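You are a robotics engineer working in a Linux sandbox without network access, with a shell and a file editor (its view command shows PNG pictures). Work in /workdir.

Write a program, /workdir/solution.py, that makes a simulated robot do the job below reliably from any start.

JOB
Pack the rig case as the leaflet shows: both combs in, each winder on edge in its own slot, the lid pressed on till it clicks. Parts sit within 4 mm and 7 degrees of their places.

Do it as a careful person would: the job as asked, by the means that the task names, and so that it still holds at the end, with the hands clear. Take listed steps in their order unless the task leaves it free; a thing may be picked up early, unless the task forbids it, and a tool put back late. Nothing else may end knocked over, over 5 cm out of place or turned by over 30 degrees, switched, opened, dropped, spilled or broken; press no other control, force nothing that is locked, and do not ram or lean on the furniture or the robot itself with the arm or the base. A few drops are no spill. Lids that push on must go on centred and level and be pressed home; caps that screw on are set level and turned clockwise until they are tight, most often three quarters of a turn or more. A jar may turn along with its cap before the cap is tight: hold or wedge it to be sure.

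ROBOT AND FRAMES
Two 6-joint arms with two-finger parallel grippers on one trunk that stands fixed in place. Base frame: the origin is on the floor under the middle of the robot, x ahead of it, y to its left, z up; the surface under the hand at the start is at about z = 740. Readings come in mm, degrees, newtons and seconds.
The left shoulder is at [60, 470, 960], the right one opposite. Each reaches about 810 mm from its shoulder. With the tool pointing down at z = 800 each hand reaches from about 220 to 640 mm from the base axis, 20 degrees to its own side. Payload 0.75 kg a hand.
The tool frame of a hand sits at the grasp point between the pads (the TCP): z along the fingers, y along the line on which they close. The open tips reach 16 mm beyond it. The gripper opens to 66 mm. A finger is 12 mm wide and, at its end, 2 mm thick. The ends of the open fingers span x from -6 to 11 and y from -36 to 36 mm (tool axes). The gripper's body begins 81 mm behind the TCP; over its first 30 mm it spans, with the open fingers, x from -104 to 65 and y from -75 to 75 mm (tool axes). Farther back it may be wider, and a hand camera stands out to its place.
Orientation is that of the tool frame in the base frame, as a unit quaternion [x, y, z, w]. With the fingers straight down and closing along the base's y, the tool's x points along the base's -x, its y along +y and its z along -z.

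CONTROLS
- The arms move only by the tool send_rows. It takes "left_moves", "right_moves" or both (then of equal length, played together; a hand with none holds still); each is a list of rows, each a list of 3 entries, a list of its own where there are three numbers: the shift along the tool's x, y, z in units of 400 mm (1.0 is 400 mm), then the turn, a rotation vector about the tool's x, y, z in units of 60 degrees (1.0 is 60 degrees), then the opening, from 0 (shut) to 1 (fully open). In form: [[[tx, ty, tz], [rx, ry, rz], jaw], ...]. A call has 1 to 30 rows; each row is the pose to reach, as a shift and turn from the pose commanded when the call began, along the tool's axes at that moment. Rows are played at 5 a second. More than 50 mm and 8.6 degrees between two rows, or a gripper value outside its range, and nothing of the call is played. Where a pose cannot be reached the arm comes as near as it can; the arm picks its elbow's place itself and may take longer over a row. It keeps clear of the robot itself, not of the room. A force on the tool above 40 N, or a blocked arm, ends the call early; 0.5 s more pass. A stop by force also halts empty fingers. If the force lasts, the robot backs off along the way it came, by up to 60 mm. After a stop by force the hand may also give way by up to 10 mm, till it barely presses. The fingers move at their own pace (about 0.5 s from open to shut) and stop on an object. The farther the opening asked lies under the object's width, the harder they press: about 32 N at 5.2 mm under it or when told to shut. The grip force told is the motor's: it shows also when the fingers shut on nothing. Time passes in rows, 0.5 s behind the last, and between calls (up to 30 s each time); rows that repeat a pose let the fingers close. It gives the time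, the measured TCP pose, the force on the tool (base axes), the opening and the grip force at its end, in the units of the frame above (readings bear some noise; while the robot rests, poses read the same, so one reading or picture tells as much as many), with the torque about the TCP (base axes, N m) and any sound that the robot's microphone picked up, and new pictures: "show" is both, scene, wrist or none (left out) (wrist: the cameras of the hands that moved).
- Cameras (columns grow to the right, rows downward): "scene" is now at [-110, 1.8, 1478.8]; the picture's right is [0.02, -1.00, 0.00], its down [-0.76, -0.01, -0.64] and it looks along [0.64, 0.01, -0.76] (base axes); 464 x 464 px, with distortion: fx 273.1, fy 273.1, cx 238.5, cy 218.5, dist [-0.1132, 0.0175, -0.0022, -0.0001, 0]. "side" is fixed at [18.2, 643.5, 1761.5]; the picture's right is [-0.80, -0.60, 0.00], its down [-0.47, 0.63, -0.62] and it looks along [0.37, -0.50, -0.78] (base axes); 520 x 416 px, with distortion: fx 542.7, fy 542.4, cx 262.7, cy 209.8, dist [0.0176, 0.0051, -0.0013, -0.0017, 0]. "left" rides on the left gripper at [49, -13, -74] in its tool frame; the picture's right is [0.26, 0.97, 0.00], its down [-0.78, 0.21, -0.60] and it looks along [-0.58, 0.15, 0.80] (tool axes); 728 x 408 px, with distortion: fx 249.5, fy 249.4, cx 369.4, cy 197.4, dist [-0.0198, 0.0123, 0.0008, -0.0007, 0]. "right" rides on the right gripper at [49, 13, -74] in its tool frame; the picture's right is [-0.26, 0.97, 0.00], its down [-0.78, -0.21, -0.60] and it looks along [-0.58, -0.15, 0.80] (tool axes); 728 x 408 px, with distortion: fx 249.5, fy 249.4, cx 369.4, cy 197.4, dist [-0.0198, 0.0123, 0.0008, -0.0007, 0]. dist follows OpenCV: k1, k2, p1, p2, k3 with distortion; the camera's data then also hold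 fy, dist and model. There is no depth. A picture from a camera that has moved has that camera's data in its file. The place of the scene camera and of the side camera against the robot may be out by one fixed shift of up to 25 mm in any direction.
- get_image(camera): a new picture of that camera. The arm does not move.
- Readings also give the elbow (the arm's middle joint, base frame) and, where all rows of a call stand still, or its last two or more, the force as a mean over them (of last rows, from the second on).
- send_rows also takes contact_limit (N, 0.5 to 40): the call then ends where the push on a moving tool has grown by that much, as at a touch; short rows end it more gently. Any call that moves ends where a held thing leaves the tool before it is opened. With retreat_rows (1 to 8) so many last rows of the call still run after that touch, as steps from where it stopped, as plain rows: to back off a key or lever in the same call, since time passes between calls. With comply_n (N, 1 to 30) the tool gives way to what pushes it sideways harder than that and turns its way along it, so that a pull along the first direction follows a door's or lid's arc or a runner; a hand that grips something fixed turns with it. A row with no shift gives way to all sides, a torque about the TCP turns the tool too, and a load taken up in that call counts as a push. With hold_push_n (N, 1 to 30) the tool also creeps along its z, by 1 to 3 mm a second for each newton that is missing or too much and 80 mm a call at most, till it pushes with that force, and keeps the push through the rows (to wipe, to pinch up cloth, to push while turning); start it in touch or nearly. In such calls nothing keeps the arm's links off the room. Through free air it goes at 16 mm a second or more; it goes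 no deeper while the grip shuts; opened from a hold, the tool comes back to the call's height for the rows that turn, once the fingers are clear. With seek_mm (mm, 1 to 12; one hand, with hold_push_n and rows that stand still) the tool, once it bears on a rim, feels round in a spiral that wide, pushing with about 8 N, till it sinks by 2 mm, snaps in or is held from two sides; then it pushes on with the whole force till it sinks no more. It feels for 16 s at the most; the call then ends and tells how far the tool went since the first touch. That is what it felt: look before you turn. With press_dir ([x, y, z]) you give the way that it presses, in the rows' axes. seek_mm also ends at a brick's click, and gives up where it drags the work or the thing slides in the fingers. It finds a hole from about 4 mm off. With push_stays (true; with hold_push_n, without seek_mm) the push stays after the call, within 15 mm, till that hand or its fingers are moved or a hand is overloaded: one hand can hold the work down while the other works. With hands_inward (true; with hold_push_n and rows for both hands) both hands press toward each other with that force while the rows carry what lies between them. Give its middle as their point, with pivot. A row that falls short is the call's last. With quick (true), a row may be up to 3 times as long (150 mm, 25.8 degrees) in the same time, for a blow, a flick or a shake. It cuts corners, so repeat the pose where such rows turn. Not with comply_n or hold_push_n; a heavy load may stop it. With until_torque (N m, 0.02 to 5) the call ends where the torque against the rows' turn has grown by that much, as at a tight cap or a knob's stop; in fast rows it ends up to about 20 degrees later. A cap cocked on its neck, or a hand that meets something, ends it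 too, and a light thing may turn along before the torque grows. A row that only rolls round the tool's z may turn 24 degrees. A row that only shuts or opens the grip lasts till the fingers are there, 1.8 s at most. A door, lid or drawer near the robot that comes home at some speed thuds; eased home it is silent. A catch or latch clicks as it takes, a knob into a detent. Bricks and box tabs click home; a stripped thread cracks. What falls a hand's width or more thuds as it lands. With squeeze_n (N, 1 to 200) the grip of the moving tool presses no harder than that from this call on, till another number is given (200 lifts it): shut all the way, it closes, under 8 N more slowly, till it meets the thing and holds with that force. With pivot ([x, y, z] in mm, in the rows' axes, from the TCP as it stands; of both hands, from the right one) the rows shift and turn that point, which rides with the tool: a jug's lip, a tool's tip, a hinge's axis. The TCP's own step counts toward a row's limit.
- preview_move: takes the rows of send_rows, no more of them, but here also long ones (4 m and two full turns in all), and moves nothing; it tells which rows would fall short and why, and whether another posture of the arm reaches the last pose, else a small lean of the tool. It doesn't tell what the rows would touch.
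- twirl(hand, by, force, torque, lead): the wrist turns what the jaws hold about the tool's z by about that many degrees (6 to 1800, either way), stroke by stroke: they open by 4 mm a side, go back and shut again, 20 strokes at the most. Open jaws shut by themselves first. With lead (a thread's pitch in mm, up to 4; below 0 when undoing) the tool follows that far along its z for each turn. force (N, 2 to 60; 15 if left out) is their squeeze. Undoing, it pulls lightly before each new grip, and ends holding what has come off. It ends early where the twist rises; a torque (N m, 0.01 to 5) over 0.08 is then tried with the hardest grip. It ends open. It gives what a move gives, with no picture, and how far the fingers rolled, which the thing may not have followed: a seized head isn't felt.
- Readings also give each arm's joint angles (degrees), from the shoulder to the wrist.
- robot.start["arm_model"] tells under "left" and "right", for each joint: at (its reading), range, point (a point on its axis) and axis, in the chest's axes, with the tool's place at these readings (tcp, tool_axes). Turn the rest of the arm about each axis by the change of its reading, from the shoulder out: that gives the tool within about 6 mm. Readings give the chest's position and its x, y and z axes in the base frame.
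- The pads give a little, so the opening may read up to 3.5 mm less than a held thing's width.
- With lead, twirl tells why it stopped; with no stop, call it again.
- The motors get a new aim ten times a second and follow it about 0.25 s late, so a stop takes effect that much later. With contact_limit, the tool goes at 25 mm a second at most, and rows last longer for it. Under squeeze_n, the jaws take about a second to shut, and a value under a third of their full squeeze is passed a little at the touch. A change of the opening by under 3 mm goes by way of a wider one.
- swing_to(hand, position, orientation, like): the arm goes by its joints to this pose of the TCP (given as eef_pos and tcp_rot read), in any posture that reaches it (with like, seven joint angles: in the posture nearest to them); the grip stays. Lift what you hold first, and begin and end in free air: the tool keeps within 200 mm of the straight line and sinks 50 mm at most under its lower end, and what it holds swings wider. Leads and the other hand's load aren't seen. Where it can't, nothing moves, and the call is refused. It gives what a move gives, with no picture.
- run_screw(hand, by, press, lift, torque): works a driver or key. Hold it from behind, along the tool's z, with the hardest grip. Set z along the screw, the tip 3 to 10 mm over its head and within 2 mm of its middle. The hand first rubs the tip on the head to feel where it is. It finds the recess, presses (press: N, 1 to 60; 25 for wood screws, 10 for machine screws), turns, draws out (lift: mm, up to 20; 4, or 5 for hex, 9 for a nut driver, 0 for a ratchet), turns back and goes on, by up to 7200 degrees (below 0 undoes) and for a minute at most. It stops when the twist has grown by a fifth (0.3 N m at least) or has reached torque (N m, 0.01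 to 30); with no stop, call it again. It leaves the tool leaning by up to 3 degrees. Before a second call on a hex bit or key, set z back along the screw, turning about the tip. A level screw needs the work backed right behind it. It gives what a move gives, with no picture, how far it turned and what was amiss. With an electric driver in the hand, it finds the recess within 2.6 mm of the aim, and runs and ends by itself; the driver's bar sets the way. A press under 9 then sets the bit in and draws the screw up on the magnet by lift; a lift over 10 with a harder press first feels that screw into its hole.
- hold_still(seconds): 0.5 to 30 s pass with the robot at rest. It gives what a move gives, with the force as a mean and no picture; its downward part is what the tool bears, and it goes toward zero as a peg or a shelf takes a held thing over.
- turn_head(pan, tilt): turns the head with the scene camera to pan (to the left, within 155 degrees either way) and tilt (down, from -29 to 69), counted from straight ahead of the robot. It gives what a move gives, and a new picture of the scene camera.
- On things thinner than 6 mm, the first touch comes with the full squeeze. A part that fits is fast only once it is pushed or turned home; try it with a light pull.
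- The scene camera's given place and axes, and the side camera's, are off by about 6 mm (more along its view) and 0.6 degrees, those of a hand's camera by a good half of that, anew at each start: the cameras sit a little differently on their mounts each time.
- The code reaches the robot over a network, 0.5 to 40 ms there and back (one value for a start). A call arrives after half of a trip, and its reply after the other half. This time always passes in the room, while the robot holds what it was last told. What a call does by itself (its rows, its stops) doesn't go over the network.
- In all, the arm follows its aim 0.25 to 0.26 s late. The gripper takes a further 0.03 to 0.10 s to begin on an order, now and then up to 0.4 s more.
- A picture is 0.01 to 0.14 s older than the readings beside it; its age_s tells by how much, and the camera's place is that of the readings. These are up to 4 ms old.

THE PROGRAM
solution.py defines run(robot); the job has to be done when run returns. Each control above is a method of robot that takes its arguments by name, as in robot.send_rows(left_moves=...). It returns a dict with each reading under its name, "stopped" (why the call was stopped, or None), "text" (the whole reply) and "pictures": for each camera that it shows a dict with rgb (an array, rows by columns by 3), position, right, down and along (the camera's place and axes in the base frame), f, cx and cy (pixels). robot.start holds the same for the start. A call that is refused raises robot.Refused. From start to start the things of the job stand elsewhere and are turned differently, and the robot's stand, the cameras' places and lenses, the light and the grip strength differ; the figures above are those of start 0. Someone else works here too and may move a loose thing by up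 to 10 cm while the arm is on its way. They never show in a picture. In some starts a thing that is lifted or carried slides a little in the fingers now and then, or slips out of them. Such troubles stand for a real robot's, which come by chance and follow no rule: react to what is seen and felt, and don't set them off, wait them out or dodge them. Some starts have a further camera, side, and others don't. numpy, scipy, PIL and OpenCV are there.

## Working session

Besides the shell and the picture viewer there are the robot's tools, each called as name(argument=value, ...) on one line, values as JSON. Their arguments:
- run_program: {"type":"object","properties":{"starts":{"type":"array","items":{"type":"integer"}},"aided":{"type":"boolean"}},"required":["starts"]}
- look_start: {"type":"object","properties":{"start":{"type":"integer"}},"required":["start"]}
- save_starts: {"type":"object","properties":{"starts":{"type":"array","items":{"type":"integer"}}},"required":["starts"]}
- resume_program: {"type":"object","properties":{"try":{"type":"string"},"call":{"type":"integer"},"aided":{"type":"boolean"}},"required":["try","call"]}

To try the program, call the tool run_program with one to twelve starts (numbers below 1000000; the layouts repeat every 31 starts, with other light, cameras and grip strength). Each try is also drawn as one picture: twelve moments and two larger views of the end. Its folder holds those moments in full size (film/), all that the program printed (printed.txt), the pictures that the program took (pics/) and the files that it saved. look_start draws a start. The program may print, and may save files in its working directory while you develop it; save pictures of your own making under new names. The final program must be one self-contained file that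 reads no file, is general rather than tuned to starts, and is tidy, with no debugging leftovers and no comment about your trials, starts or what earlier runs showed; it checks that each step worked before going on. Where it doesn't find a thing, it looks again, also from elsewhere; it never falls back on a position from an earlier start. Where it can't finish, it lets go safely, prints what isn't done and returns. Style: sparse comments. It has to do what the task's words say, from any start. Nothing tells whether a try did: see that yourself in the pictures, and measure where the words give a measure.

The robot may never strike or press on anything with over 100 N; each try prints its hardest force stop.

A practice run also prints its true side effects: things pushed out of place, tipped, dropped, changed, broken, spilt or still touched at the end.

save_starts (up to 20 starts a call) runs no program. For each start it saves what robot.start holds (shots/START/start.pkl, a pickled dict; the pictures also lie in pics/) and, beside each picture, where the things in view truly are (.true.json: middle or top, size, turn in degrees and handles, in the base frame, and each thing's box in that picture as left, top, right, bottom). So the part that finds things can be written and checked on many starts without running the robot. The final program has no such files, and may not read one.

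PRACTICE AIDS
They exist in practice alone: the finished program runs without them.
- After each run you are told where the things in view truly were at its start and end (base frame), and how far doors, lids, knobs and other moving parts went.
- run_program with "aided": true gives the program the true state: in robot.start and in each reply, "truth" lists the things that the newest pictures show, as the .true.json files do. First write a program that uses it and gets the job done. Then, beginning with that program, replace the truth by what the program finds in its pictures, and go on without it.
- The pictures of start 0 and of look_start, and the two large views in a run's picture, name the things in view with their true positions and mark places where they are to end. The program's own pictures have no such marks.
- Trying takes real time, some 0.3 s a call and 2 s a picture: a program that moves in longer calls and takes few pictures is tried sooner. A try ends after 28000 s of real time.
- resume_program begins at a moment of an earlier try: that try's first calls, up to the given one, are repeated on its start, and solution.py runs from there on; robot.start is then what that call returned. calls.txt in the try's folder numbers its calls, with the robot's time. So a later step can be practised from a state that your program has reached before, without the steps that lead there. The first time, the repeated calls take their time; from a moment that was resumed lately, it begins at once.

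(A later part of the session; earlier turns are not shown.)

```bash
cd /workdir && cat src/e_arm.py src/f_cell.py
```

```text
# ---------------------------------------------------------------- an arm

class Setback(Exception):
    """A step did not work; the part has to be looked at and tried anew."""


class Arm:
    """One arm: its readings, its last command, and a running estimate of where its tool truly is.

    The estimate's state is a shift (3), joint offsets (6), a twist of the tool (6) and a local rest (6)."""

    LOCAL = spread(.7, .15)
    JITTER = spread(.15, .05)
    SAG = np.array([0, 0, .25, 0, .05, 0]) * DEG
    FRICTION = np.array([.13, 1.3, .38, .14, .24, .22]) * DEG
    BOUNDS = np.array([[-120, -60, 26, -115, 13, -170], [120, 69, 160, 115, 120, 170]]) * DEG
    COMFORT = np.array([[-100, -40, 48, -85, 28, -160], [100, 61, 140, 85, 108, 160]]) * DEG

    def __init__(self, start, name):
        self.name = name
        self.side = 1 if name == 'left' else -1
        self.kin = Kinematics(start['arm_model'][name], np.array(start['chest position'], float))
        self.read(start)
        self.aim, self.jaw, self.in_step = self.q.copy(), WIDE, False
        self.way = np.zeros(6)
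        self.trim = np.zeros((2, 6))
        self.stand = np.eye(4)
        self.forget()
        self.mount = self.told_mount = inv(self.kin.forward(self.q)) @ View(start['pictures'][name]).pose
        self.mount_share, self.calibrated = 0., False
        self.load = self.grip = None

    def forget(self):
        deviations = np.r_[[15, 15, 5], np.array([1, .8, 1, 2, 2, 2]) * DEG, [.5] * 3, [.25 * DEG] * 3, np.zeros(6)]
        self.state, self.cov, self.anchor = np.zeros(21), np.diag(deviations ** 2), self.q.copy()
        self.cov[15:, 15:] = self.LOCAL

    def read(self, reply):
        q = self.kin.angles(reply[self.name + '_joint angles'])
        told = pose(reply[self.name + '_eef_pos'], Rotation.from_quat(reply[self.name + '_tcp_rot']).as_matrix())
        J, rounding = self.kin.jacobian(q), (.04 * DEG) ** 2
        rest = gap(self.kin.forward(q), told)
        self.q = q + rounding * J.T @ np.linalg.solve(rounding * J @ J.T + spread(.07, .05), rest)
        self.width = reply[self.name + '_grip_width']
        self.force = np.array(reply[self.name + '_ft_force'])

    def memory(self, q):
        return np.exp(-norm((q - self.anchor) * [1, 1, 1, .5, .5, .3]) / (120 * DEG))

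    def tool_at(self, q):
        x = self.state
        T = self.stand @ self.kin.forward(q + x[3:9]) @ pose(x[9:12], rot(x[12:15]))
        return nudged(shifted(T, x[:3]), x[15:] * self.memory(q))

    @property
    def tool(self):
        return self.tool_at(self.q)

    def rough_joints(self, tools):
        x = self.state
        return self.kin.inverse(inv(self.stand) @ pose(-x[:3]) @ tools @ inv(pose(x[9:12], rot(x[12:15])))) - x[3:9]

    def joints(self, tool):
        """The readings at which the tool truly has this pose."""
        q = self.rough_joints(tool)
        if not np.isnan(q).any():
            q = self.rough_joints(nudged(tool, -self.state[15:] * self.memory(q)))
        if not ((q > self.BOUNDS[0] - 6 * DEG) & (q < self.BOUNDS[1] + 4 * DEG)).all():
            raise Setback('out of reach')
        return q

    def strain(self, tools):
        """A cost for each tool pose that grows toward the ends of the arm's range."""
        q = self.rough_joints(tools)[..., None, :]
        used = np.nan_to_num((q - self.COMFORT) / (self.BOUNDS - self.COMFORT), nan=2).clip(0)
        return np.where(used < 1, 4 * used ** 2, np.inf).sum((-1, -2))

    def leanings(self, point):
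        """Frames at a point, turned all round and leaning more and more toward this arm."""
        sideways = unit(np.cross(point - apply(self.stand, self.kin.shoulder), EZ))
        return np.array([pose(point) @ turn(sideways, lean) @ turn(EZ, yaw)
                         for lean in range(0, 61, 10) for yaw in range(0, 360, 20)])

    def camera_prior(self, doubt):
        """Brings the estimate to the present posture; gives the camera's pose, its sensitivity and its covariance."""
        keep = self.memory(self.q)
        fade = np.r_[np.ones(15), np.full(6, keep)]
        self.state, self.cov, self.anchor = self.state * fade, self.cov * np.outer(fade, fade), self.q.copy()
        self.cov[15:, 15:] += (1 - keep ** 2 + doubt) * self.LOCAL
        tool, J = self.tool, self.kin.jacobian(self.q + self.state[3:9])
        camera = tool @ self.mount
        L = lever(camera[:3, 3] - tool[:3, 3])
        H = L @ np.c_[np.eye(6, 3), twice(self.stand) @ J, twice(tool), np.eye(6)]
        return camera, H, H @ self.cov @ H.T + L @ self.JITTER @ L.T

    def absorb(self, H, prior, fit):
        """Takes in a fit of the camera against the fixed scene."""
        blend = self.cov @ H.T @ np.linalg.inv(np.eye(6) + fit.info @ prior)
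        self.state = self.state - blend @ fit.pull
        cov = self.cov - blend @ fit.info @ H @ self.cov
        self.cov = (cov + cov.T) / 2

    def find_mount(self, view):
        """Places the camera on the hand by the outline of the fingers, if this picture shows it best so far."""
        view.pose = self.told_mount
        fit = view.fit(finger_edges(self.width).moved, view.pose[:3, 3], spread([2.8, 2.8, 4.8], .25, view.pose))
        if fit.share > max(self.mount_share, .6):
            mount = inv(fit.motion) @ view.pose
            if norm(gap(mount, self.mount)) > 1:
                self.forget()
            self.mount, self.mount_share = mount, fit.share

    def lag(self, q, way):
        """How far the joints rest from their command after last turning `way` (-1 to 1 each)."""
        lag = self.SAG - way * self.FRICTION + (1 - way) / 2 * self.trim[0] + (1 + way) / 2 * self.trim[1]
        reach = self.kin.upper * np.sin(q[1] + self.kin.bend) + self.kin.fore * np.sin(q[1] + q[2])
        lag[1] += .003 * DEG * reach
        return lag

    def aims(self, path):
        """Commands, a row each, that make the readings follow a path in spite of sag and friction."""
        aims, before = [self.aim], self.q
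        for q in path:
            self.way = np.clip(self.way + (q - before) / (self.FRICTION * .04 + .015 * DEG), -1, 1)
            aim = np.clip(q - self.lag(q, self.way), *(self.kin.limits + [.3 * DEG, -.3 * DEG]).T)
            aims += list(np.linspace(aims[-1], aim, int(self.strides(aims[-1], aim)) + 2)[1:])
            before = q
        return aims[1:]

    def shift_for(self, offset, point):
        """The shift of the command that moves a point of the hand by `offset`, given the joints' play."""
        J, offset = self.kin.jacobian(self.aim), offset @ self.stand[:3, :3]
        effect = (lever((point - self.tool[:3, 3]) @ self.stand[:3, :3]) @ J)[:3]
        extra = lattice((-4, -4, -4), (4, 4, 2), (.25, .25, 1))
        lead = self.way * self.FRICTION + (offset + extra) @ np.linalg.inv(J)[:, :3].T
        miss = (lead - np.clip(lead, -self.FRICTION, self.FRICTION)) @ effect.T - offset
        return offset + extra[np.argmin(miss ** 2 @ [1, 1, .15] + extra ** 2 @ [.015, .015, .03])]

    def learn_lag(self, before, gain):
        turned = (self.q - before) * self.way
        surprise = np.clip(self.q - self.aim - self.lag(self.q, self.way), -.6 * DEG, .6 * DEG)
        for j in np.flatnonzero((abs(self.way) > .8) & (turned > -.05 * DEG)):
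            k = int(self.way[j] > 0)
            self.trim[k, j] = np.clip(self.trim[k, j] + gain * surprise[j], -DEG, DEG)

    def rows(self, aims):
        start = inv(self.kin.forward(self.aim))
        steps = [start @ self.kin.forward(q) for q in aims]
        return [[np.round(T[:3, 3] / 400, 7).tolist(), np.round(rotvec(T) / (60 * DEG), 7).tolist(), self.jaw / WIDE]
                for T in steps]

    def strides(self, a, b):
        """The length of a move between two postures, in longest rows."""
        twist = self.kin.jacobian((a + b) / 2) @ (b - a)
        return max(norm(twist[:3]) / 48, norm(twist[3:]) / (8.3 * DEG), abs(b - a).max() / (12 * DEG))

    def paced(self, postures, pace):
        """A path from here through the postures at up to `pace` strides a row, easing in and out."""
        postures = np.array([self.q, *postures])
        marks = np.cumsum([0] + [self.strides(a, b) + 1e-6 for a, b in zip(postures, postures[1:])])
        count = np.arange(1, marks[-1] / pace + 3)
        speed = np.minimum(np.minimum(count, count[::-1]) / 3, 1)
        at = np.cumsum(speed) / speed.sum() * marks[-1]
        return list(np.transpose([np.interp(at, marks, joint) for joint in postures.T]))

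    def line(self, start, end):
        twist = gap(start, end)
        steps = int(norm(twist[:3]) / 6 + norm(twist[3:]) / (3 * DEG)) + 1
        return [self.joints(nudged(start, twist * (k + 1) / steps)) for k in range(steps)]

    def outline(self):
        """Points of the hand and of its load, in the tool's frame."""
        load = [apply(self.grip, self.load.hull)] if self.load else []
        return np.vstack([finger_points(self.width), HOUSING_POINTS, *load])


# ---------------------------------------------------------------- moving and looking

class Cell:
    """The robot and what it knows of the table, in the frame of the board."""

    PARK = np.array([0, 0, 88, 0, 75, 0]) * DEG

    def __init__(self, robot):
        self.robot = robot
        self.arms = [Arm(robot.start, name) for name in ('left', 'right')]
        self.board, self.case = (board_shape(), np.eye(4)), Thing('case', 'case')
        self.case.pose = np.eye(4)
        self.leaflet = (leaflet_shape(), pose((160, 0, -BOARD_THICKNESS)))
        self.combs = [Thing('comb', 'comb') for _ in BAY]
        self.winders = [Thing(kind, colour) for kind in BAY for colour in COLOURS]
        self.lid = Thing('lid', 'blue')
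        self.things = self.combs + self.winders + [self.lid]
        self.parked = set()
        self.clicked = False

    def other(self, arm):
        return self.arms[arm is self.arms[0]]

    def bodies(self, *without):
        return [self.board] + [t.body for t in [self.case] + self.things if t.pose is not None and t not in without]

    def terrain(self, *without):
        return Terrain(self.bodies(*without, *(arm.load for arm in self.arms)) + [self.leaflet])

    def call(self, control, **arguments):
        try:
            reply = control(**arguments)
        except self.robot.Refused as refusal:
            raise Setback(str(refusal)) from refusal
        self.clicked |= any(sound in str(reply.get('heard')) for sound in ('snap', 'click'))
        for arm in self.arms:
            arm.read(reply)
            if arm.load:
                arm.load.pose = arm.tool @ arm.grip
        return reply

    def conclude(self, arm, reply, aim):
        arm.aim = arm.q.copy() if reply['stopped'] else aim
        arm.in_step &= not reply['stopped']
        for hand in self.arms:
            if hand.load and hand.width < 4:
                hand.load.pose = None
                hand.load = None
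                raise Setback('slipped out of the fingers')
        if reply['stopped']:
            raise Setback(reply['stopped'])

    def swing(self, arm, q):
        """Moves by an absolute order, after which the commanded pose is known exactly."""
        T, arm.way = arm.kin.forward(q), np.sign(q - arm.q)
        reply = self.call(self.robot.swing_to, hand=arm.name, position=T[:3, 3].tolist(),
                          orientation=Rotation.from_matrix(T[:3, :3]).as_quat().tolist())
        arm.in_step = True
        self.conclude(arm, reply, q)

    def play(self, arm, aims, **options):
        for chunk in np.array_split(aims, (len(aims) + 29) // 30):
            reply = self.call(self.robot.send_rows, **{arm.name + '_moves': arm.rows(chunk)}, **options)
            self.conclude(arm, reply, chunk[-1])
        return reply

    def move(self, arm, postures, pace=.8):
        before = arm.q
        self.play(arm, arm.aims(arm.paced(postures, pace)))
        arm.learn_lag(before, .25)

    def glide(self, arm, tool, pace=.25):
        """Moves the tool along a straight line."""
        self.move(arm, arm.line(arm.tool, tool), pace)

    def shift(self, arm, shifts):
        """Shifts the command without turning it; the arm follows such rows more exactly."""
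        aim, q, start = arm.aim, arm.q, arm.kin.forward(arm.aim)
        aims = arm.kin.inverse(np.array([shifted(start, offset) for offset in shifts]))
        if not (aims[:, 1] < arm.kin.limits[1, 1]).all():
            raise Setback('out of reach')
        self.play(arm, aims)
        asked, turned = arm.aim - aim, arm.q - q
        arm.way = np.clip(arm.way + (asked - turned) / arm.FRICTION + turned * (asked * turned > 0) / (.1 * DEG), -1, 1)

    def nudge(self, arm, offset, point):
        rows = int(np.clip(norm(offset) / 2, 2, 10))
        self.shift(arm, np.linspace(0, arm.shift_for(np.asarray(offset), point), rows + 1)[1:])

    def wiggle(self, arm, radius, sink):
        phase = np.arange(1, 21) / 20
        size = radius * np.minimum(phase / .75, (1 - phase) / .25)
        self.shift(arm, np.c_[size * np.cos(21 * phase), size * np.sin(21 * phase), -sink * phase])

    def set_jaw(self, arm, width):
        arm.jaw = float(np.clip(width, 0, WIDE))
        self.play(arm, [arm.aim])

    def withdraw(self, arm, height=45):
        """Draws the open fingers up in their own plane."""
        across = arm.tool[:3, 1]
        self.glide(arm, shifted(arm.tool, height * unit(EZ - across * across[2])), pace=.3)

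    def travel(self, arm, goal):
        """Moves by the joints to a posture, on the flattest arc that clears the table's things."""
        if not arm.in_step:
            self.swing(arm, arm.q - np.array([0, 4, 0, 0, 0, 0]) * DEG)
        terrain, outline = self.terrain(), arm.outline()
        share = np.linspace(0, 1, int(np.clip(2 * arm.strides(arm.q, goal), 4, 24)))[:, None]
        arcs = []
        for height in (0, 2, 5, 9, 14, 20):
            bump = np.sin(np.pi * share).clip(0) ** .7 * height * DEG * np.array([0, -1.5, 1, 0, .3, 0])
            path = arm.q + share * (goal - arm.q) + bump
            depth = terrain.depth(apply(np.array([arm.tool_at(q) for q in path]), outline), 16, 20)
            arcs.append((10 * (depth - np.interp(share[:, 0], (0, 1), depth[[0, -1]])).max() + height, path))
        self.move(arm, cheapest(arcs)[1][1:])

    def park(self, arm):
        if arm not in self.parked:
            self.travel(arm, np.r_[self.PARK[:5], np.clip(arm.q[5], -2, 2)])
            self.parked.add(arm)

    def transit(self, arm, tool):
        """Brings the tool over the table; the other arm makes way unless it holds something."""
        goal = arm.joints(tool)
        if not self.other(arm).load:
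            self.park(self.other(arm))
        self.parked.discard(arm)
        self.travel(arm, goal)

    def inspect(self, target, distance, arms, spent=(), toward=EZ):
        """Looks at a point from as near `toward` as is handy, and from none of the places `spent`."""
        terrain, options = self.terrain(), []
        for arm in arms:
            eyes = arm.leanings(target) @ pose(distance * EZ)
            tools = eyes @ DOWN @ turn(EY, 16) @ pose(-arm.mount[:3, 3])
            way = np.nan_to_num(abs(arm.rough_joints(tools) - arm.q)).max(1)
            cost = arm.strain(tools) + 16 * (1 - eyes[:, :3, 2] @ toward) + way / 2 + (arm in self.parked)
            cost += terrain.depth(apply(tools, arm.outline()), 16, 30)
            cost += sum(4 * np.exp(-(norm(eyes[:, :3, 3] - place) / 60) ** 2) for place in spent)
            options.append((cost.min(), arm, tools[cost.argmin()]))
        cost, arm, tool = cheapest(options)
        if cost > 40:
            raise Setback('no view of that place')
        arm.jaw = WIDE
        self.transit(arm, tool)
        return self.look(arm)

    def look(self, arm):
        """Takes a picture with the hand's camera and corrects the arm's estimate by it."""
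        view = View(self.play(arm, [arm.aim], show='wrist')['pictures'][arm.name])
        if not arm.calibrated:
            arm.find_mount(view)
        view.pose = arm.tool @ arm.mount
        for hand in self.arms:
            hulls = finger_hulls(hand.width) + [lattice(*np.transpose(spans)) for spans in HOUSINGS if hand is not arm]
            for hull in hulls:
                view.hide(apply(hand.tool, hull))
        fixed, loose = self.bodies()[:2], self.bodies()[2:]
        for doubt in (0, 30):
            view.pose, H, prior = arm.camera_prior(doubt)
            fit = view.locate(fixed, loose, prior, wide=np.trace(prior) > 6)
            view.located = fit.share > .55 and fit.matched > 40
            if view.located:
                arm.absorb(H, prior, fit)
                break
        view.pose = arm.tool @ arm.mount
        if arm.load:
            arm.load.pose = arm.tool @ arm.grip
        return view

    def follow(self, view, thing, cov):
        """Corrects a part's pose by a picture; tells whether the part was there."""
        others = self.bodies(thing)
        fit = view.track(thing.body, others, cov)
        if thing.colour in COLOURS:
            offset, unexplained = view.slide(thing, fit.pose, others)
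            if unexplained > 15:
                return False
            if norm(offset) > 3:
                fit = view.track((thing.shape, fit.pose @ pose(offset)), others, cov)
        elif thing.kind == 'comb' and not thing.packed and fit.share < .85:
            beside = [fit.pose @ pose(s * SLOT_PITCH * EX) for s in SIDES]
            fit = max([fit] + [view.track((thing.shape, T), others, cov) for T in beside],
                      key=lambda rival: rival.share + .05 * (rival is fit))
        found = fit.share > .5 and fit.matched > 20
        if found:
            thing.pose = fit.pose
        return found

    def follow_load(self, arm, view):
        L = lever(arm.load.pose[:3, 3] - apply(arm.tool, PAD))
        for scale in (1, 9):
            if self.follow(view, arm.load, scale * L @ spread([2, .3, 2], [.8, 3, 1], arm.tool) @ L.T):
                arm.grip = inv(arm.tool) @ arm.load.pose
                return
        raise Setback('not seen in the hand')
```

```bash
cd /workdir && cat src/g_find.py src/h_plan.py
```

```text
# ---------------------------------------------------------------- finding things

def sight_board(view, bodies):
    """Matches a plan of the board to a picture laid flat; gives the board's pose and the match."""
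    level, step, size = TABLE_HEIGHT + BOARD_THICKNESS, 6, 261
    origin = np.array([500., 0, level])
    ground = np.c_[(lattice((0, 0), (size - 1, size - 1), 1) - size // 2) * step, np.zeros(size * size)]
    flat = cv2.remap(view.features, view.project(ground + origin).reshape(size, size, 2).astype(np.float32), None,
                     cv2.INTER_LINEAR, borderMode=cv2.BORDER_REPLICATE)
    corner, eye = np.array([-210., -414, 0]), 5000 * EZ
    points = np.c_[lattice(corner[:2], (162, 414), step), np.zeros(63 * 139)]
    plan = LOOKS[cast(eye, unit(points - eye), bodies)[1]].reshape(63, 139, 3)
    gain, best = np.float32([1, 1.5, 1.5]), (-1, None)
    for yaw in range(-60, 61, 2):
        turned = cv2.warpAffine(flat.clip([3.5, -.1, -.1], [6, .3, .6]).astype(np.float32),
                                cv2.getRotationMatrix2D((size // 2, size // 2), -yaw, 1), (size, size),
                                borderMode=cv2.BORDER_REPLICATE)
        _, match, _, (column, row) = cv2.minMaxLoc(cv2.matchTemplate(turned * gain, plan * gain, cv2.TM_CCOEFF_NORMED))
        if match > best[0]:
            best = match, pose(origin) @ turn(EZ, yaw) @ pose(ground[row * size + column] - corner)
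    return best


class Chart:
    """A picture laid flat just above the board; for each paint a cell is unknown (0), without it (1) or with it (2)."""

    STEP, LEVEL = 2, 10.
    GRID = np.stack(np.meshgrid(np.arange(-320., 380, STEP), np.arange(-540., 580, STEP), LEVEL, indexing='ij'), -1)[:, :, 0]

    def __init__(self, view):
        self.view, self.eye = view, view.pose[:3, 3]
        pixels = view.project(self.GRID)
        clear = view.sees(self.GRID) & (unit(self.eye - self.GRID)[..., 2] > .5)
        looks = cv2.remap(view.features, pixels.astype(np.float32), None, cv2.INTER_LINEAR)
        x, y = self.GRID[..., 0], self.GRID[..., 1]
        board = (abs(x + 25) < 160) & (abs(y) < 390)
        bare = clear & board & ((abs(x) > 85) | (abs(y) > 130)) & (norm(looks[..., 1:]) < .25)
        looks -= np.median(looks[bare], 0) if bare.sum() > 200 else LOOKS[PAINT['board']]
        masks = colour_masks(looks)
        known = clear & ~np.any(list(masks.values()), 0)
        pale, light = norm(looks[..., 1:]) < .18, np.where(clear, looks[..., 0], 1)
        masks['comb'] = pale & (light > 0) & (cv2.morphologyEx(light, cv2.MORPH_TOPHAT, np.ones((21, 21))) > .22)
        masks['paper'] = pale & ~board
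        self.cells = {}
        for paint, mask in masks.items():
            mask = cv2.morphologyEx((mask & clear).astype(np.uint8), cv2.MORPH_OPEN, disc(1))
            mask = cv2.morphologyEx(mask, cv2.MORPH_CLOSE, disc(5 if paint == 'comb' else 3))
            self.cells[paint] = np.where(mask, 2, known).astype(np.uint8)

    def blobs(self, paint):
        count, labels, stats, _ = cv2.connectedComponentsWithStats(self.cells[paint] // 2)
        return [self.GRID[labels == k] for k in range(1, count) if stats[k, cv2.CC_STAT_AREA] > 60]

    def at_height(self, points, z):
        return self.eye + (points - self.eye) * (z - self.eye[2]) / np.minimum(points[..., 2:] - self.eye[2], -10)

    def outline(self, corners):
        return (self.at_height(corners, self.LEVEL) - self.GRID[0, 0])[:, :2] / self.STEP

    def erase(self, paint, corners):
        hull = cv2.convexHull(np.round(self.outline(corners))[:, ::-1].astype(np.int32))
        cv2.polylines(self.cells[paint], [hull], True, 0, 3)
        cv2.fillConvexPoly(self.cells[paint], hull, 0)

    def tally(self, paint, corners):
        """Counts the cells of each kind in the rim around a convex body's outline, and within it."""
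        outline = self.outline(corners)
        (top, left), (bottom, right) = np.maximum([outline.min(0) - 7, outline.max(0) + 9], 0).astype(int)
        window = self.cells[paint][top:bottom, left:right]
        if not window.size:
            return np.zeros((2, 3))
        zones = np.zeros(window.shape, np.uint8)
        hull = cv2.convexHull(((outline - (top, left))[:, ::-1] * 8).astype(np.int32))
        cv2.polylines(zones, [hull], True, 3, 13, shift=3)
        cv2.fillConvexPoly(zones, hull, 6, shift=3)
        return np.bincount((zones + window).ravel(), minlength=9).reshape(3, 3)[1:]


def overlap(charts, paint, corners):
    """How well a convex body's outlines agree with the patches of its paint, 0 to 1."""
    rim, within = sum(chart.tally(paint, corners) for chart in charts)
    return within[2] / (within @ [.03, 1, 1] + rim[2] + 10)


def fit_outline(charts, paint, corners, T, scales):
    """Moves a convex body, by about `scales` (a twist), till its outlines agree best."""
    free = np.diag(scales)[np.flatnonzero(scales)]
    result = optimize.minimize(lambda z: .002 * z @ z - overlap(charts, paint, apply(nudged(T, z @ free), corners)),
                               np.zeros(len(free)), method='Nelder-Mead',
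                               options=dict(initial_simplex=np.eye(len(free) + 1, len(free), -1), xatol=.1, fatol=.005))
    return -result.fun, nudged(T, result.x @ free)


def guesses(charts, thing, terrain):
    """The poses in which the part could have made the patches of its colour, the likeliest first."""
    found, seeds = [], []
    for chart in charts:
        for blob in chart.blobs(thing.colour):
            _, sizes, axes = np.linalg.svd(blob - blob.mean(0), full_matrices=False)
            length = sizes[0] * np.sqrt(12 / len(blob))
            spare = length / 2 - thing.patch[:, 0].max()
            for middle in [blob.mean(0) + k * spare * axes[0] for k in (SIDES if spare > 35 else [0])]:
                if all(norm(middle - other) > 18 or abs(axes[0] @ axis) < .95 for other, axis in seeds):
                    seeds.append((middle, axes[0]))
                    found += stances(charts, chart, thing, terrain, middle, axes[0])
    found.sort(key=lambda guess: -guess[0])
    scales = np.r_[5, 5, 4, np.array([7, 7, 5]) * DEG]
    found = [fit_outline(near, thing.colour, thing.patch, T, scales) for _, T, near in found[:6]]
    return sorted(found, key=lambda guess: -guess[0])


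def stances(charts, chart, thing, terrain, middle, heading):
    near = [c for c in charts if c.tally(thing.colour, middle + lattice((-30, -30, 0), (30, 30, 0)))[1, 1:].sum() > 300]
    for roll in (0, 90) if thing.kind != 'lid' else (0,):
        T = turn(EZ, np.arctan2(heading[1], heading[0]) / DEG) @ turn(EX, roll)
        hull = apply(T, thing.hull)
        T[:3, 3] = chart.at_height(middle, np.median(terrain.height(middle + hull)) - hull[:, 2].min())
        yield *fit_outline(near or [chart], thing.colour, thing.patch, T, [10, 10, 0, 0, 0, 10 * DEG]), near or [chart]


def overview(cell):
    """Looks at the whole board with the head's camera; gives the chart and the base's pose as seen from there."""
    for arm in cell.arms:
        cell.park(arm)
    for pan, tilt in ((0, 48), (-25, 52), (25, 52), (0, 35)):
        view = View(cell.call(cell.robot.turn_head, pan=pan, tilt=tilt)['pictures']['scene'], 2000., 1.7)
        camera, fixed = view.pose, cell.bodies()[:2]
        view.pose = inv(sight_board(view, fixed)[1]) @ camera
        L = lever(view.pose[:3, 3])
        fit = view.locate(fixed, cell.bodies()[2:], L @ spread([8, 8, 12], [1, 1, 1.5]) @ L.T)
        if fit.share > .5 and fit.matched > 300:
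            view.pose, board = fit.pose, camera @ inv(fit.pose)
            board = pose((*board[:2, 3], TABLE_HEIGHT + BOARD_THICKNESS)) @ turn(EZ, rotvec(board)[2] / DEG)
            return Chart(view), inv(board)
    raise Setback('the kit board is not in sight')


def find_leaflet(cell, chart):
    """Places the leaflet as an obstacle, and gives its sheet's shape and pose."""
    sheet = Shape([box((0, 2), (-210, 210), (0, 297), 'paper')], 2.)
    corners, found = apply(SHEET, lattice(*sheet.extent)), [(.6, None)]
    for blob in chart.blobs('paper'):
        front = blob[blob[:, 0] <= np.percentile(blob[:, 0], 40)]
        foot = chart.at_height(np.r_[np.percentile(front[:, 0], 12), np.median(front, 0)[1:]], -BOARD_THICKNESS)
        found.append(fit_outline([chart], 'paper', corners, pose(foot), [20, 20, 0, 0, 0, 10 * DEG]))
    foot = max(found, key=lambda guess: guess[0])[1]
    if foot is None:
        raise Setback('the leaflet is not in sight')
    fit = chart.view.track((sheet, foot @ SHEET), cell.bodies(), spread([6, 6, .5], [.2, .5, 2], foot))
    cell.leaflet = leaflet_shape(), fit.pose @ inv(SHEET)
    return sheet, fit.pose


def read_stripes(view, sheet):
    """The colours of the stripes in the leaflet's picture from above, nearest first; None if one is not clear."""
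    order = {}
    for kind, (a, b) in STRIPES.items():
        stripes = lattice((0, a, -5), (0, b, 5), 1) + np.outer(FIRST_STRIPE + STRIPE_PITCH * np.arange(5), EZ)[:, None]
        pixels = view.project(apply(sheet, stripes))
        masks = colour_masks(1.5 * cv2.remap(view.features, pixels.astype(np.float32), None, cv2.INTER_LINEAR))
        votes = np.transpose([(masks[colour] & view.shows(pixels)).mean(1) for colour in COLOURS])
        order[kind] = [COLOURS[k] for k in votes.argmax(1)]
        if len(set(order[kind])) < 5 or (votes.max(1) < .6 * votes.sum(1) + .02).any():
            return None
    return order


def read_leaflet(cell, shape, sheet):
    panel, spent = apply(sheet, (0, np.mean(list(STRIPES.values())), FIRST_STRIPE + 2 * STRIPE_PITCH)), []
    for distance in (230, 190, 270, 170):
        view = cell.inspect(panel, distance, cell.arms, spent, unit(EZ - sheet[:3, 0] * 2))
        spent.append(view.pose[:3, 3])
        order = read_stripes(view, view.track((shape, sheet), cell.bodies(), spread([6, 6, .5], [.2, .5, 2])).pose)
        note('leaflet %s' % order)
        if order:
            return order
    raise Setback('the leaflet cannot be read')


def closeness(view, thing, T):
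    """About how many pixels a picture gives a millimetre of the part, less as more of it is hidden."""
    return view.sees(apply(T, thing.patch)).mean() ** 2 * view.focal[0] / norm(T[:3, 3] - view.pose[:3, 3])


def prove(cell, charts, thing, T):
    """Fits a guess to the edges in the closest pictures; gives how well it agrees, 0 to 1, and the pose."""
    charts = sorted(charts, key=lambda chart: -closeness(chart.view, thing, T))[:3]
    cov, matched, shown = spread([4, 3, 3], [2 if thing.kind == 'lid' else 9, 3, 2], T), 0, 10
    for chart in charts + charts[:1]:
        fit = chart.view.track((thing.shape, T), cell.bodies(thing), cov)
        matched, shown = matched + fit.matched, shown + fit.shown
        if fit.share > .5:
            T, cov = fit.pose, fit.cov + spread(.4, .4)
    return matched / shown * overlap(charts, thing.colour, apply(T, thing.patch)) ** .5, T


def identify(cell, charts, thing, poses):
    if thing.kind == 'comb':
        poses = poses + [poses[0] @ turn(EX, roll) for roll in range(30, 360, 30)]
    score, T = max((prove(cell, charts, thing, T) for T in poses), key=lambda proof: proof[0])
    note('identify %s %.2f' % (thing.name, score))
    return T if score > .55 else None


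def search(cell, charts, thing):
    """Looks for a part wherever its colour shows, and then all over the board."""
    terrain, visited = Terrain(cell.bodies(cell.lid)), []
    for _ in range(14):
        for chart, twin in itertools.product(charts, cell.things):
            if twin.pose is not None and twin.colour == thing.colour:
                chart.erase(twin.colour, apply(twin.pose, twin.patch))
        poses = [T for score, T in guesses(charts, thing, terrain) if score > .35]
        if poses and max(closeness(chart.view, thing, poses[0]) for chart in charts) > .6:
            thing.pose = identify(cell, charts, thing, poses[:3])
            if thing.pose is not None:
                return
        places = [(T[:3, 3], 2) for T in poses[:3]] + [(p, 1) for p in lattice((-150, -330, 0), (90, 330, 0), 240)]
        places = [p for p, looks in places if sum(norm(p - q) < 50 for q in visited) < looks]
        if not places:
            return
        visited.append(places[0])
        with contextlib.suppress(Setback):
            charts.append(Chart(cell.inspect(places[0], 210, cell.arms, [chart.eye for chart in charts])))


def strike_missing(cell, chart, *sure):
    """Forgets the loose parts that the chart shows not to be where they were; tells if there were any."""
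    missing = []
    for thing in cell.things:
        if thing.pose is not None and not thing.packed and thing not in sure:
            _, without, painted = chart.tally(thing.colour, apply(thing.pose, thing.patch))[1]
            if without > 1.5 * painted + 30:
                note('missing %s %d %d' % (thing.name, without, painted))
                missing.append(thing)
                thing.pose = None
    return bool(missing)


def take_stock(cell, charts=None):
    """Finds the parts whose place is not known; larger ones first, as they hide smaller twins."""
    charts = charts or [overview(cell)[0]]
    strike_missing(cell, charts[0])
    for thing in sorted(cell.things, key=lambda thing: -thing.half[0]):
        if thing.pose is None:
            search(cell, charts, thing)
            thing.check_seat()


def audit(cell, things):
    """Looks into the case from several sides; tells whether these parts all sit in their places."""
    spent, doubtful, unseen = [], list(things), set(things)
    while doubtful and len(spent) < 4:
        view = cell.inspect(doubtful[0].pose[:3, 3] * [0, 1, 1], 170, cell.arms, spent)
        spent.append(view.pose[:3, 3])
        cell.follow(view, cell.case, spread([.8, .8, .1], [.05, .05, .3]))
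        for thing in doubtful[:]:
            if closeness(view, thing, thing.pose) > .5 and cell.follow(view, thing, spread(1.5, 1.5)):
                unseen.discard(thing)
                if thing.check_seat():
                    doubtful.remove(thing)
    for thing in unseen:
        thing.pose, thing.packed = None, False
    return not doubtful


# ---------------------------------------------------------------- choosing a grasp

Plan = collections.namedtuple('Plan', 'cost arm face grasp span held purpose goal')
HOVER = 55.


def girth(thing, face):
    """Half the width between the fingers and half the height, for a grasp from that face."""
    return thing.handle[[2, 1] if face % 2 else [1, 2]]


def grasps(thing, face):
    """Tool poses in the part's frame that take it from that face, and their costs."""
    length, top = thing.handle[0], girth(thing, face)[1]
    offsets = [-39, -13, 13, 39] if thing.kind == 'comb' else [x for x in range(-48, 49, 12) if abs(x) < length - 12]
    tools, costs = [], []
    for flip, pitch, offset, shallow in itertools.product((0, 180), range(-48, 49, 8), offsets, (0, 4)):
        lowest = (TIP - PAD)[2] * np.cos(pitch * DEG) + 5 * abs(np.sin(pitch * DEG))
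        height = max(top - 7, lowest + 1.2 - top) + shallow
        if height - lowest < top - 6:
            tools.append(turn(EX, 90 * face) @ turn(EZ, flip) @ pose((offset, 0, height)) @ DOWN
                         @ turn(EY, pitch) @ pose(-PAD))
            wanted = .55 * length * np.sign(pitch + .1) * (face % 2)
            costs.append(((pitch - 20) / 24) ** 2 + ((offset - wanted) / (18 if thing.winder else 12)) ** 2 + shallow)
    return np.array(tools), np.array(costs)


def pick_costs(arm, thing, face, tools, terrain):
    """For each grasp the cheapest way to make it, askew if the arm is too short for a square one."""
    width, top = girth(thing, face)
    U = turn(EX, 90 * face)
    pads = np.tile(np.eye(4), (len(tools), 1, 1))
    pads[:, :3, 3] = tools[:, :3] @ np.r_[PAD, 1]
    best, made, spans = np.full(len(tools), np.inf), tools.copy(), np.zeros(len(tools))
    skews = [(((roll * width / 10) ** 2 / min(top, 12) + (yaw / 6) ** 2), roll, yaw)
             for roll in range(-30, 31, 5) for yaw in range(-40, 41, 8) if width * abs(np.sin(roll * DEG)) < .35 * top]
    for penalty, roll, yaw in sorted(skews):
        lift = (width + 5) * abs(np.sin(roll * DEG)) * (top < 10)
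        span = (2 * width + 10 * abs(np.sin(yaw * DEG))) / np.cos(yaw * DEG)
        local = pads @ U @ pose(lift * EZ) @ turn(EZ, yaw) @ turn(EX, roll) @ inv(U) @ np.linalg.inv(pads) @ tools
        world = thing.pose @ local
        cost = penalty + np.maximum(arm.strain(world), arm.strain(shifted(world, HOVER * EZ)) / 2)
        hopeful = np.flatnonzero(cost < best)
        cost[hopeful] += terrain.crowding(world[hopeful], span + 10)
        better = cost < best
        best[better], made[better], spans[better] = cost[better], local[better], span
    return best, made, spans


def goal_costs(arm, thing, face, tools, goals, penalties, terrain=None):
    """For each grasp the cheapest of the part's goal poses, and its cost."""
    world = goals[:, None] @ tools
    cost = penalties[:, None] + np.maximum(arm.strain(world), arm.strain(shifted(world, HOVER * EZ)) / 2)
    cost[world[..., 2, 2] > -.4] = np.inf
    if terrain:
        cost[np.isfinite(cost)] += terrain.crowding(world[np.isfinite(cost)], 2 * girth(thing, face)[0] + 6)
    return cost.min(0), goals[cost.argmin(0)]


def homes(thing):
    """The part's packed poses with their costs; a winder may go into its slot leaning a little."""
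    foot, scale = -thing.half[2] * EZ * .5, 3 if thing.winder else .8
    options = [(like, (lean / scale) ** 2) for lean in range(-12, 13, 2)
               for like in thing.likes(thing.home @ about(foot, turn(EX, lean)))]
    return tuple(np.array(column) for column in zip(*options))


def free_spots(thing, face, terrain):
    """Poses with that face up on empty parts of the board."""
    stance = turn(EZ, 90) @ turn(EX, -90 * face)
    hull = apply(stance, thing.hull)
    places = np.c_[lattice((-145, -330), (95, 330), (15, 30)), np.full(17 * 23, -hull[:, 2].min())]
    free = terrain.height(places[:, None] + hull, 20).max(1) < 1
    free &= terrain.height(places[:, None] + 1.2 * hull).min(1) > -1
    return np.array([pose(place) @ turn(EZ, yaw) @ stance for place in places[free] for yaw in (0, 180)]).reshape(-1, 4, 4)


def plan_move(cell, thing, giver=None):
    """The best next move for a part: home, onto the board for a better grasp, or into the other hand."""
    terrain, plans = cell.terrain(thing), []
    face = thing.face(EZ - EY * giver.side if giver else EZ)
    upright = face % 2 == 0 if thing.winder else face == 0
    tools, base = grasps(thing, face)
    spots = free_spots(thing, face, terrain)
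    onward = norm(spots[:, :3, 3] - thing.pose[:3, 3]) / 300
    routes = []
    if upright:
        routes.append(('home', *homes(thing), terrain))
        onward += np.min([(arm.strain(spots[:, None] @ tools) + base + goal_costs(arm, thing, face, tools, *routes[0][1:])[0])
                         .min(1) for arm in cell.arms], 0)
    if len(spots) and (upright or giver):
        routes.append(('aside', spots, onward + 5, None))
    for arm in cell.arms:
        if arm is giver:
            continue
        cost, made, spans = pick_costs(arm, thing, face, tools, terrain)
        if giver:
            points = apply(inv(giver.tool) @ thing.pose @ made, np.vstack([finger_points(2 * girth(thing, face)[0] + 16),
                                                                          HOUSING_POINTS]))
            cost += np.maximum(10 - hand_distance(points, giver.width + 10).min(1), 0) ** 2
        for purpose, *route in routes or [('pass', *pass_poses(cell, arm, thing, face), terrain)]:
            ending, goals = goal_costs(arm, thing, face, tools, *route)
            k = np.argmin(base + cost + ending)
            plans.append(Plan(base[k] + cost[k] + ending[k], arm, face, made[k], spans[k], tools[k], purpose, goals[k]))
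    best = cheapest(plans)
    if best.cost > 150:
        raise Setback('no grasp in reach')
    return best


def pass_poses(cell, arm, thing, face):
    """Poses between the arms in which the face in the hand looks toward this arm and the next one toward the other."""
    place = pose((-125, arm.stand[1, 3], 75)) @ turn(EX, -45 * arm.side)
    goals = np.array([place @ turn(EZ, yaw) @ turn(EX, -90 * face) for yaw in (0, 180)])
    top_offered = goals[:, 2, 2] > 0
    return goals, np.where(top_offered, 0, 2 if thing.winder or face == 2 else 40)


def plan_aside(cell, arm):
    """A free place on the board for what the hand holds."""
    thing, terrain = arm.load, cell.terrain()
    face = thing.face(-arm.tool[:3, 2])
    spots = free_spots(thing, face, terrain)
    way = norm(spots[:, :3, 3] - thing.pose[:3, 3]) / 100 - 2 * spots[:, :3, 0] @ thing.pose[:3, 0]
    cost = way + arm.strain(spots @ inv(arm.grip))
    if not np.isfinite(cost).any():
        raise Setback('no free place in reach')
    return spots[cost.argmin()]


def plan_press(cell, spot):
    """The arm and the pose of its shut fingers that can press hardest on a point of the lid."""
    terrain, options = cell.terrain(), []
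    for arm in cell.arms:
        tools = arm.leanings(spot) @ DOWN @ pose(-TIP)
        cost = arm.strain(shifted(tools, -50 * EZ)) + arm.strain(shifted(tools, HOVER * EZ)) + 8 * tools[:, 2, 2]
        cost += terrain.crowding(shifted(tools, 5 * EZ), 0) + 4 * abs(tools[:, 2, 1]) + .5 * (arm in cell.parked)
        options.append((cost.min(), arm, tools[cost.argmin()]))
    return cheapest(options)[1:]
```

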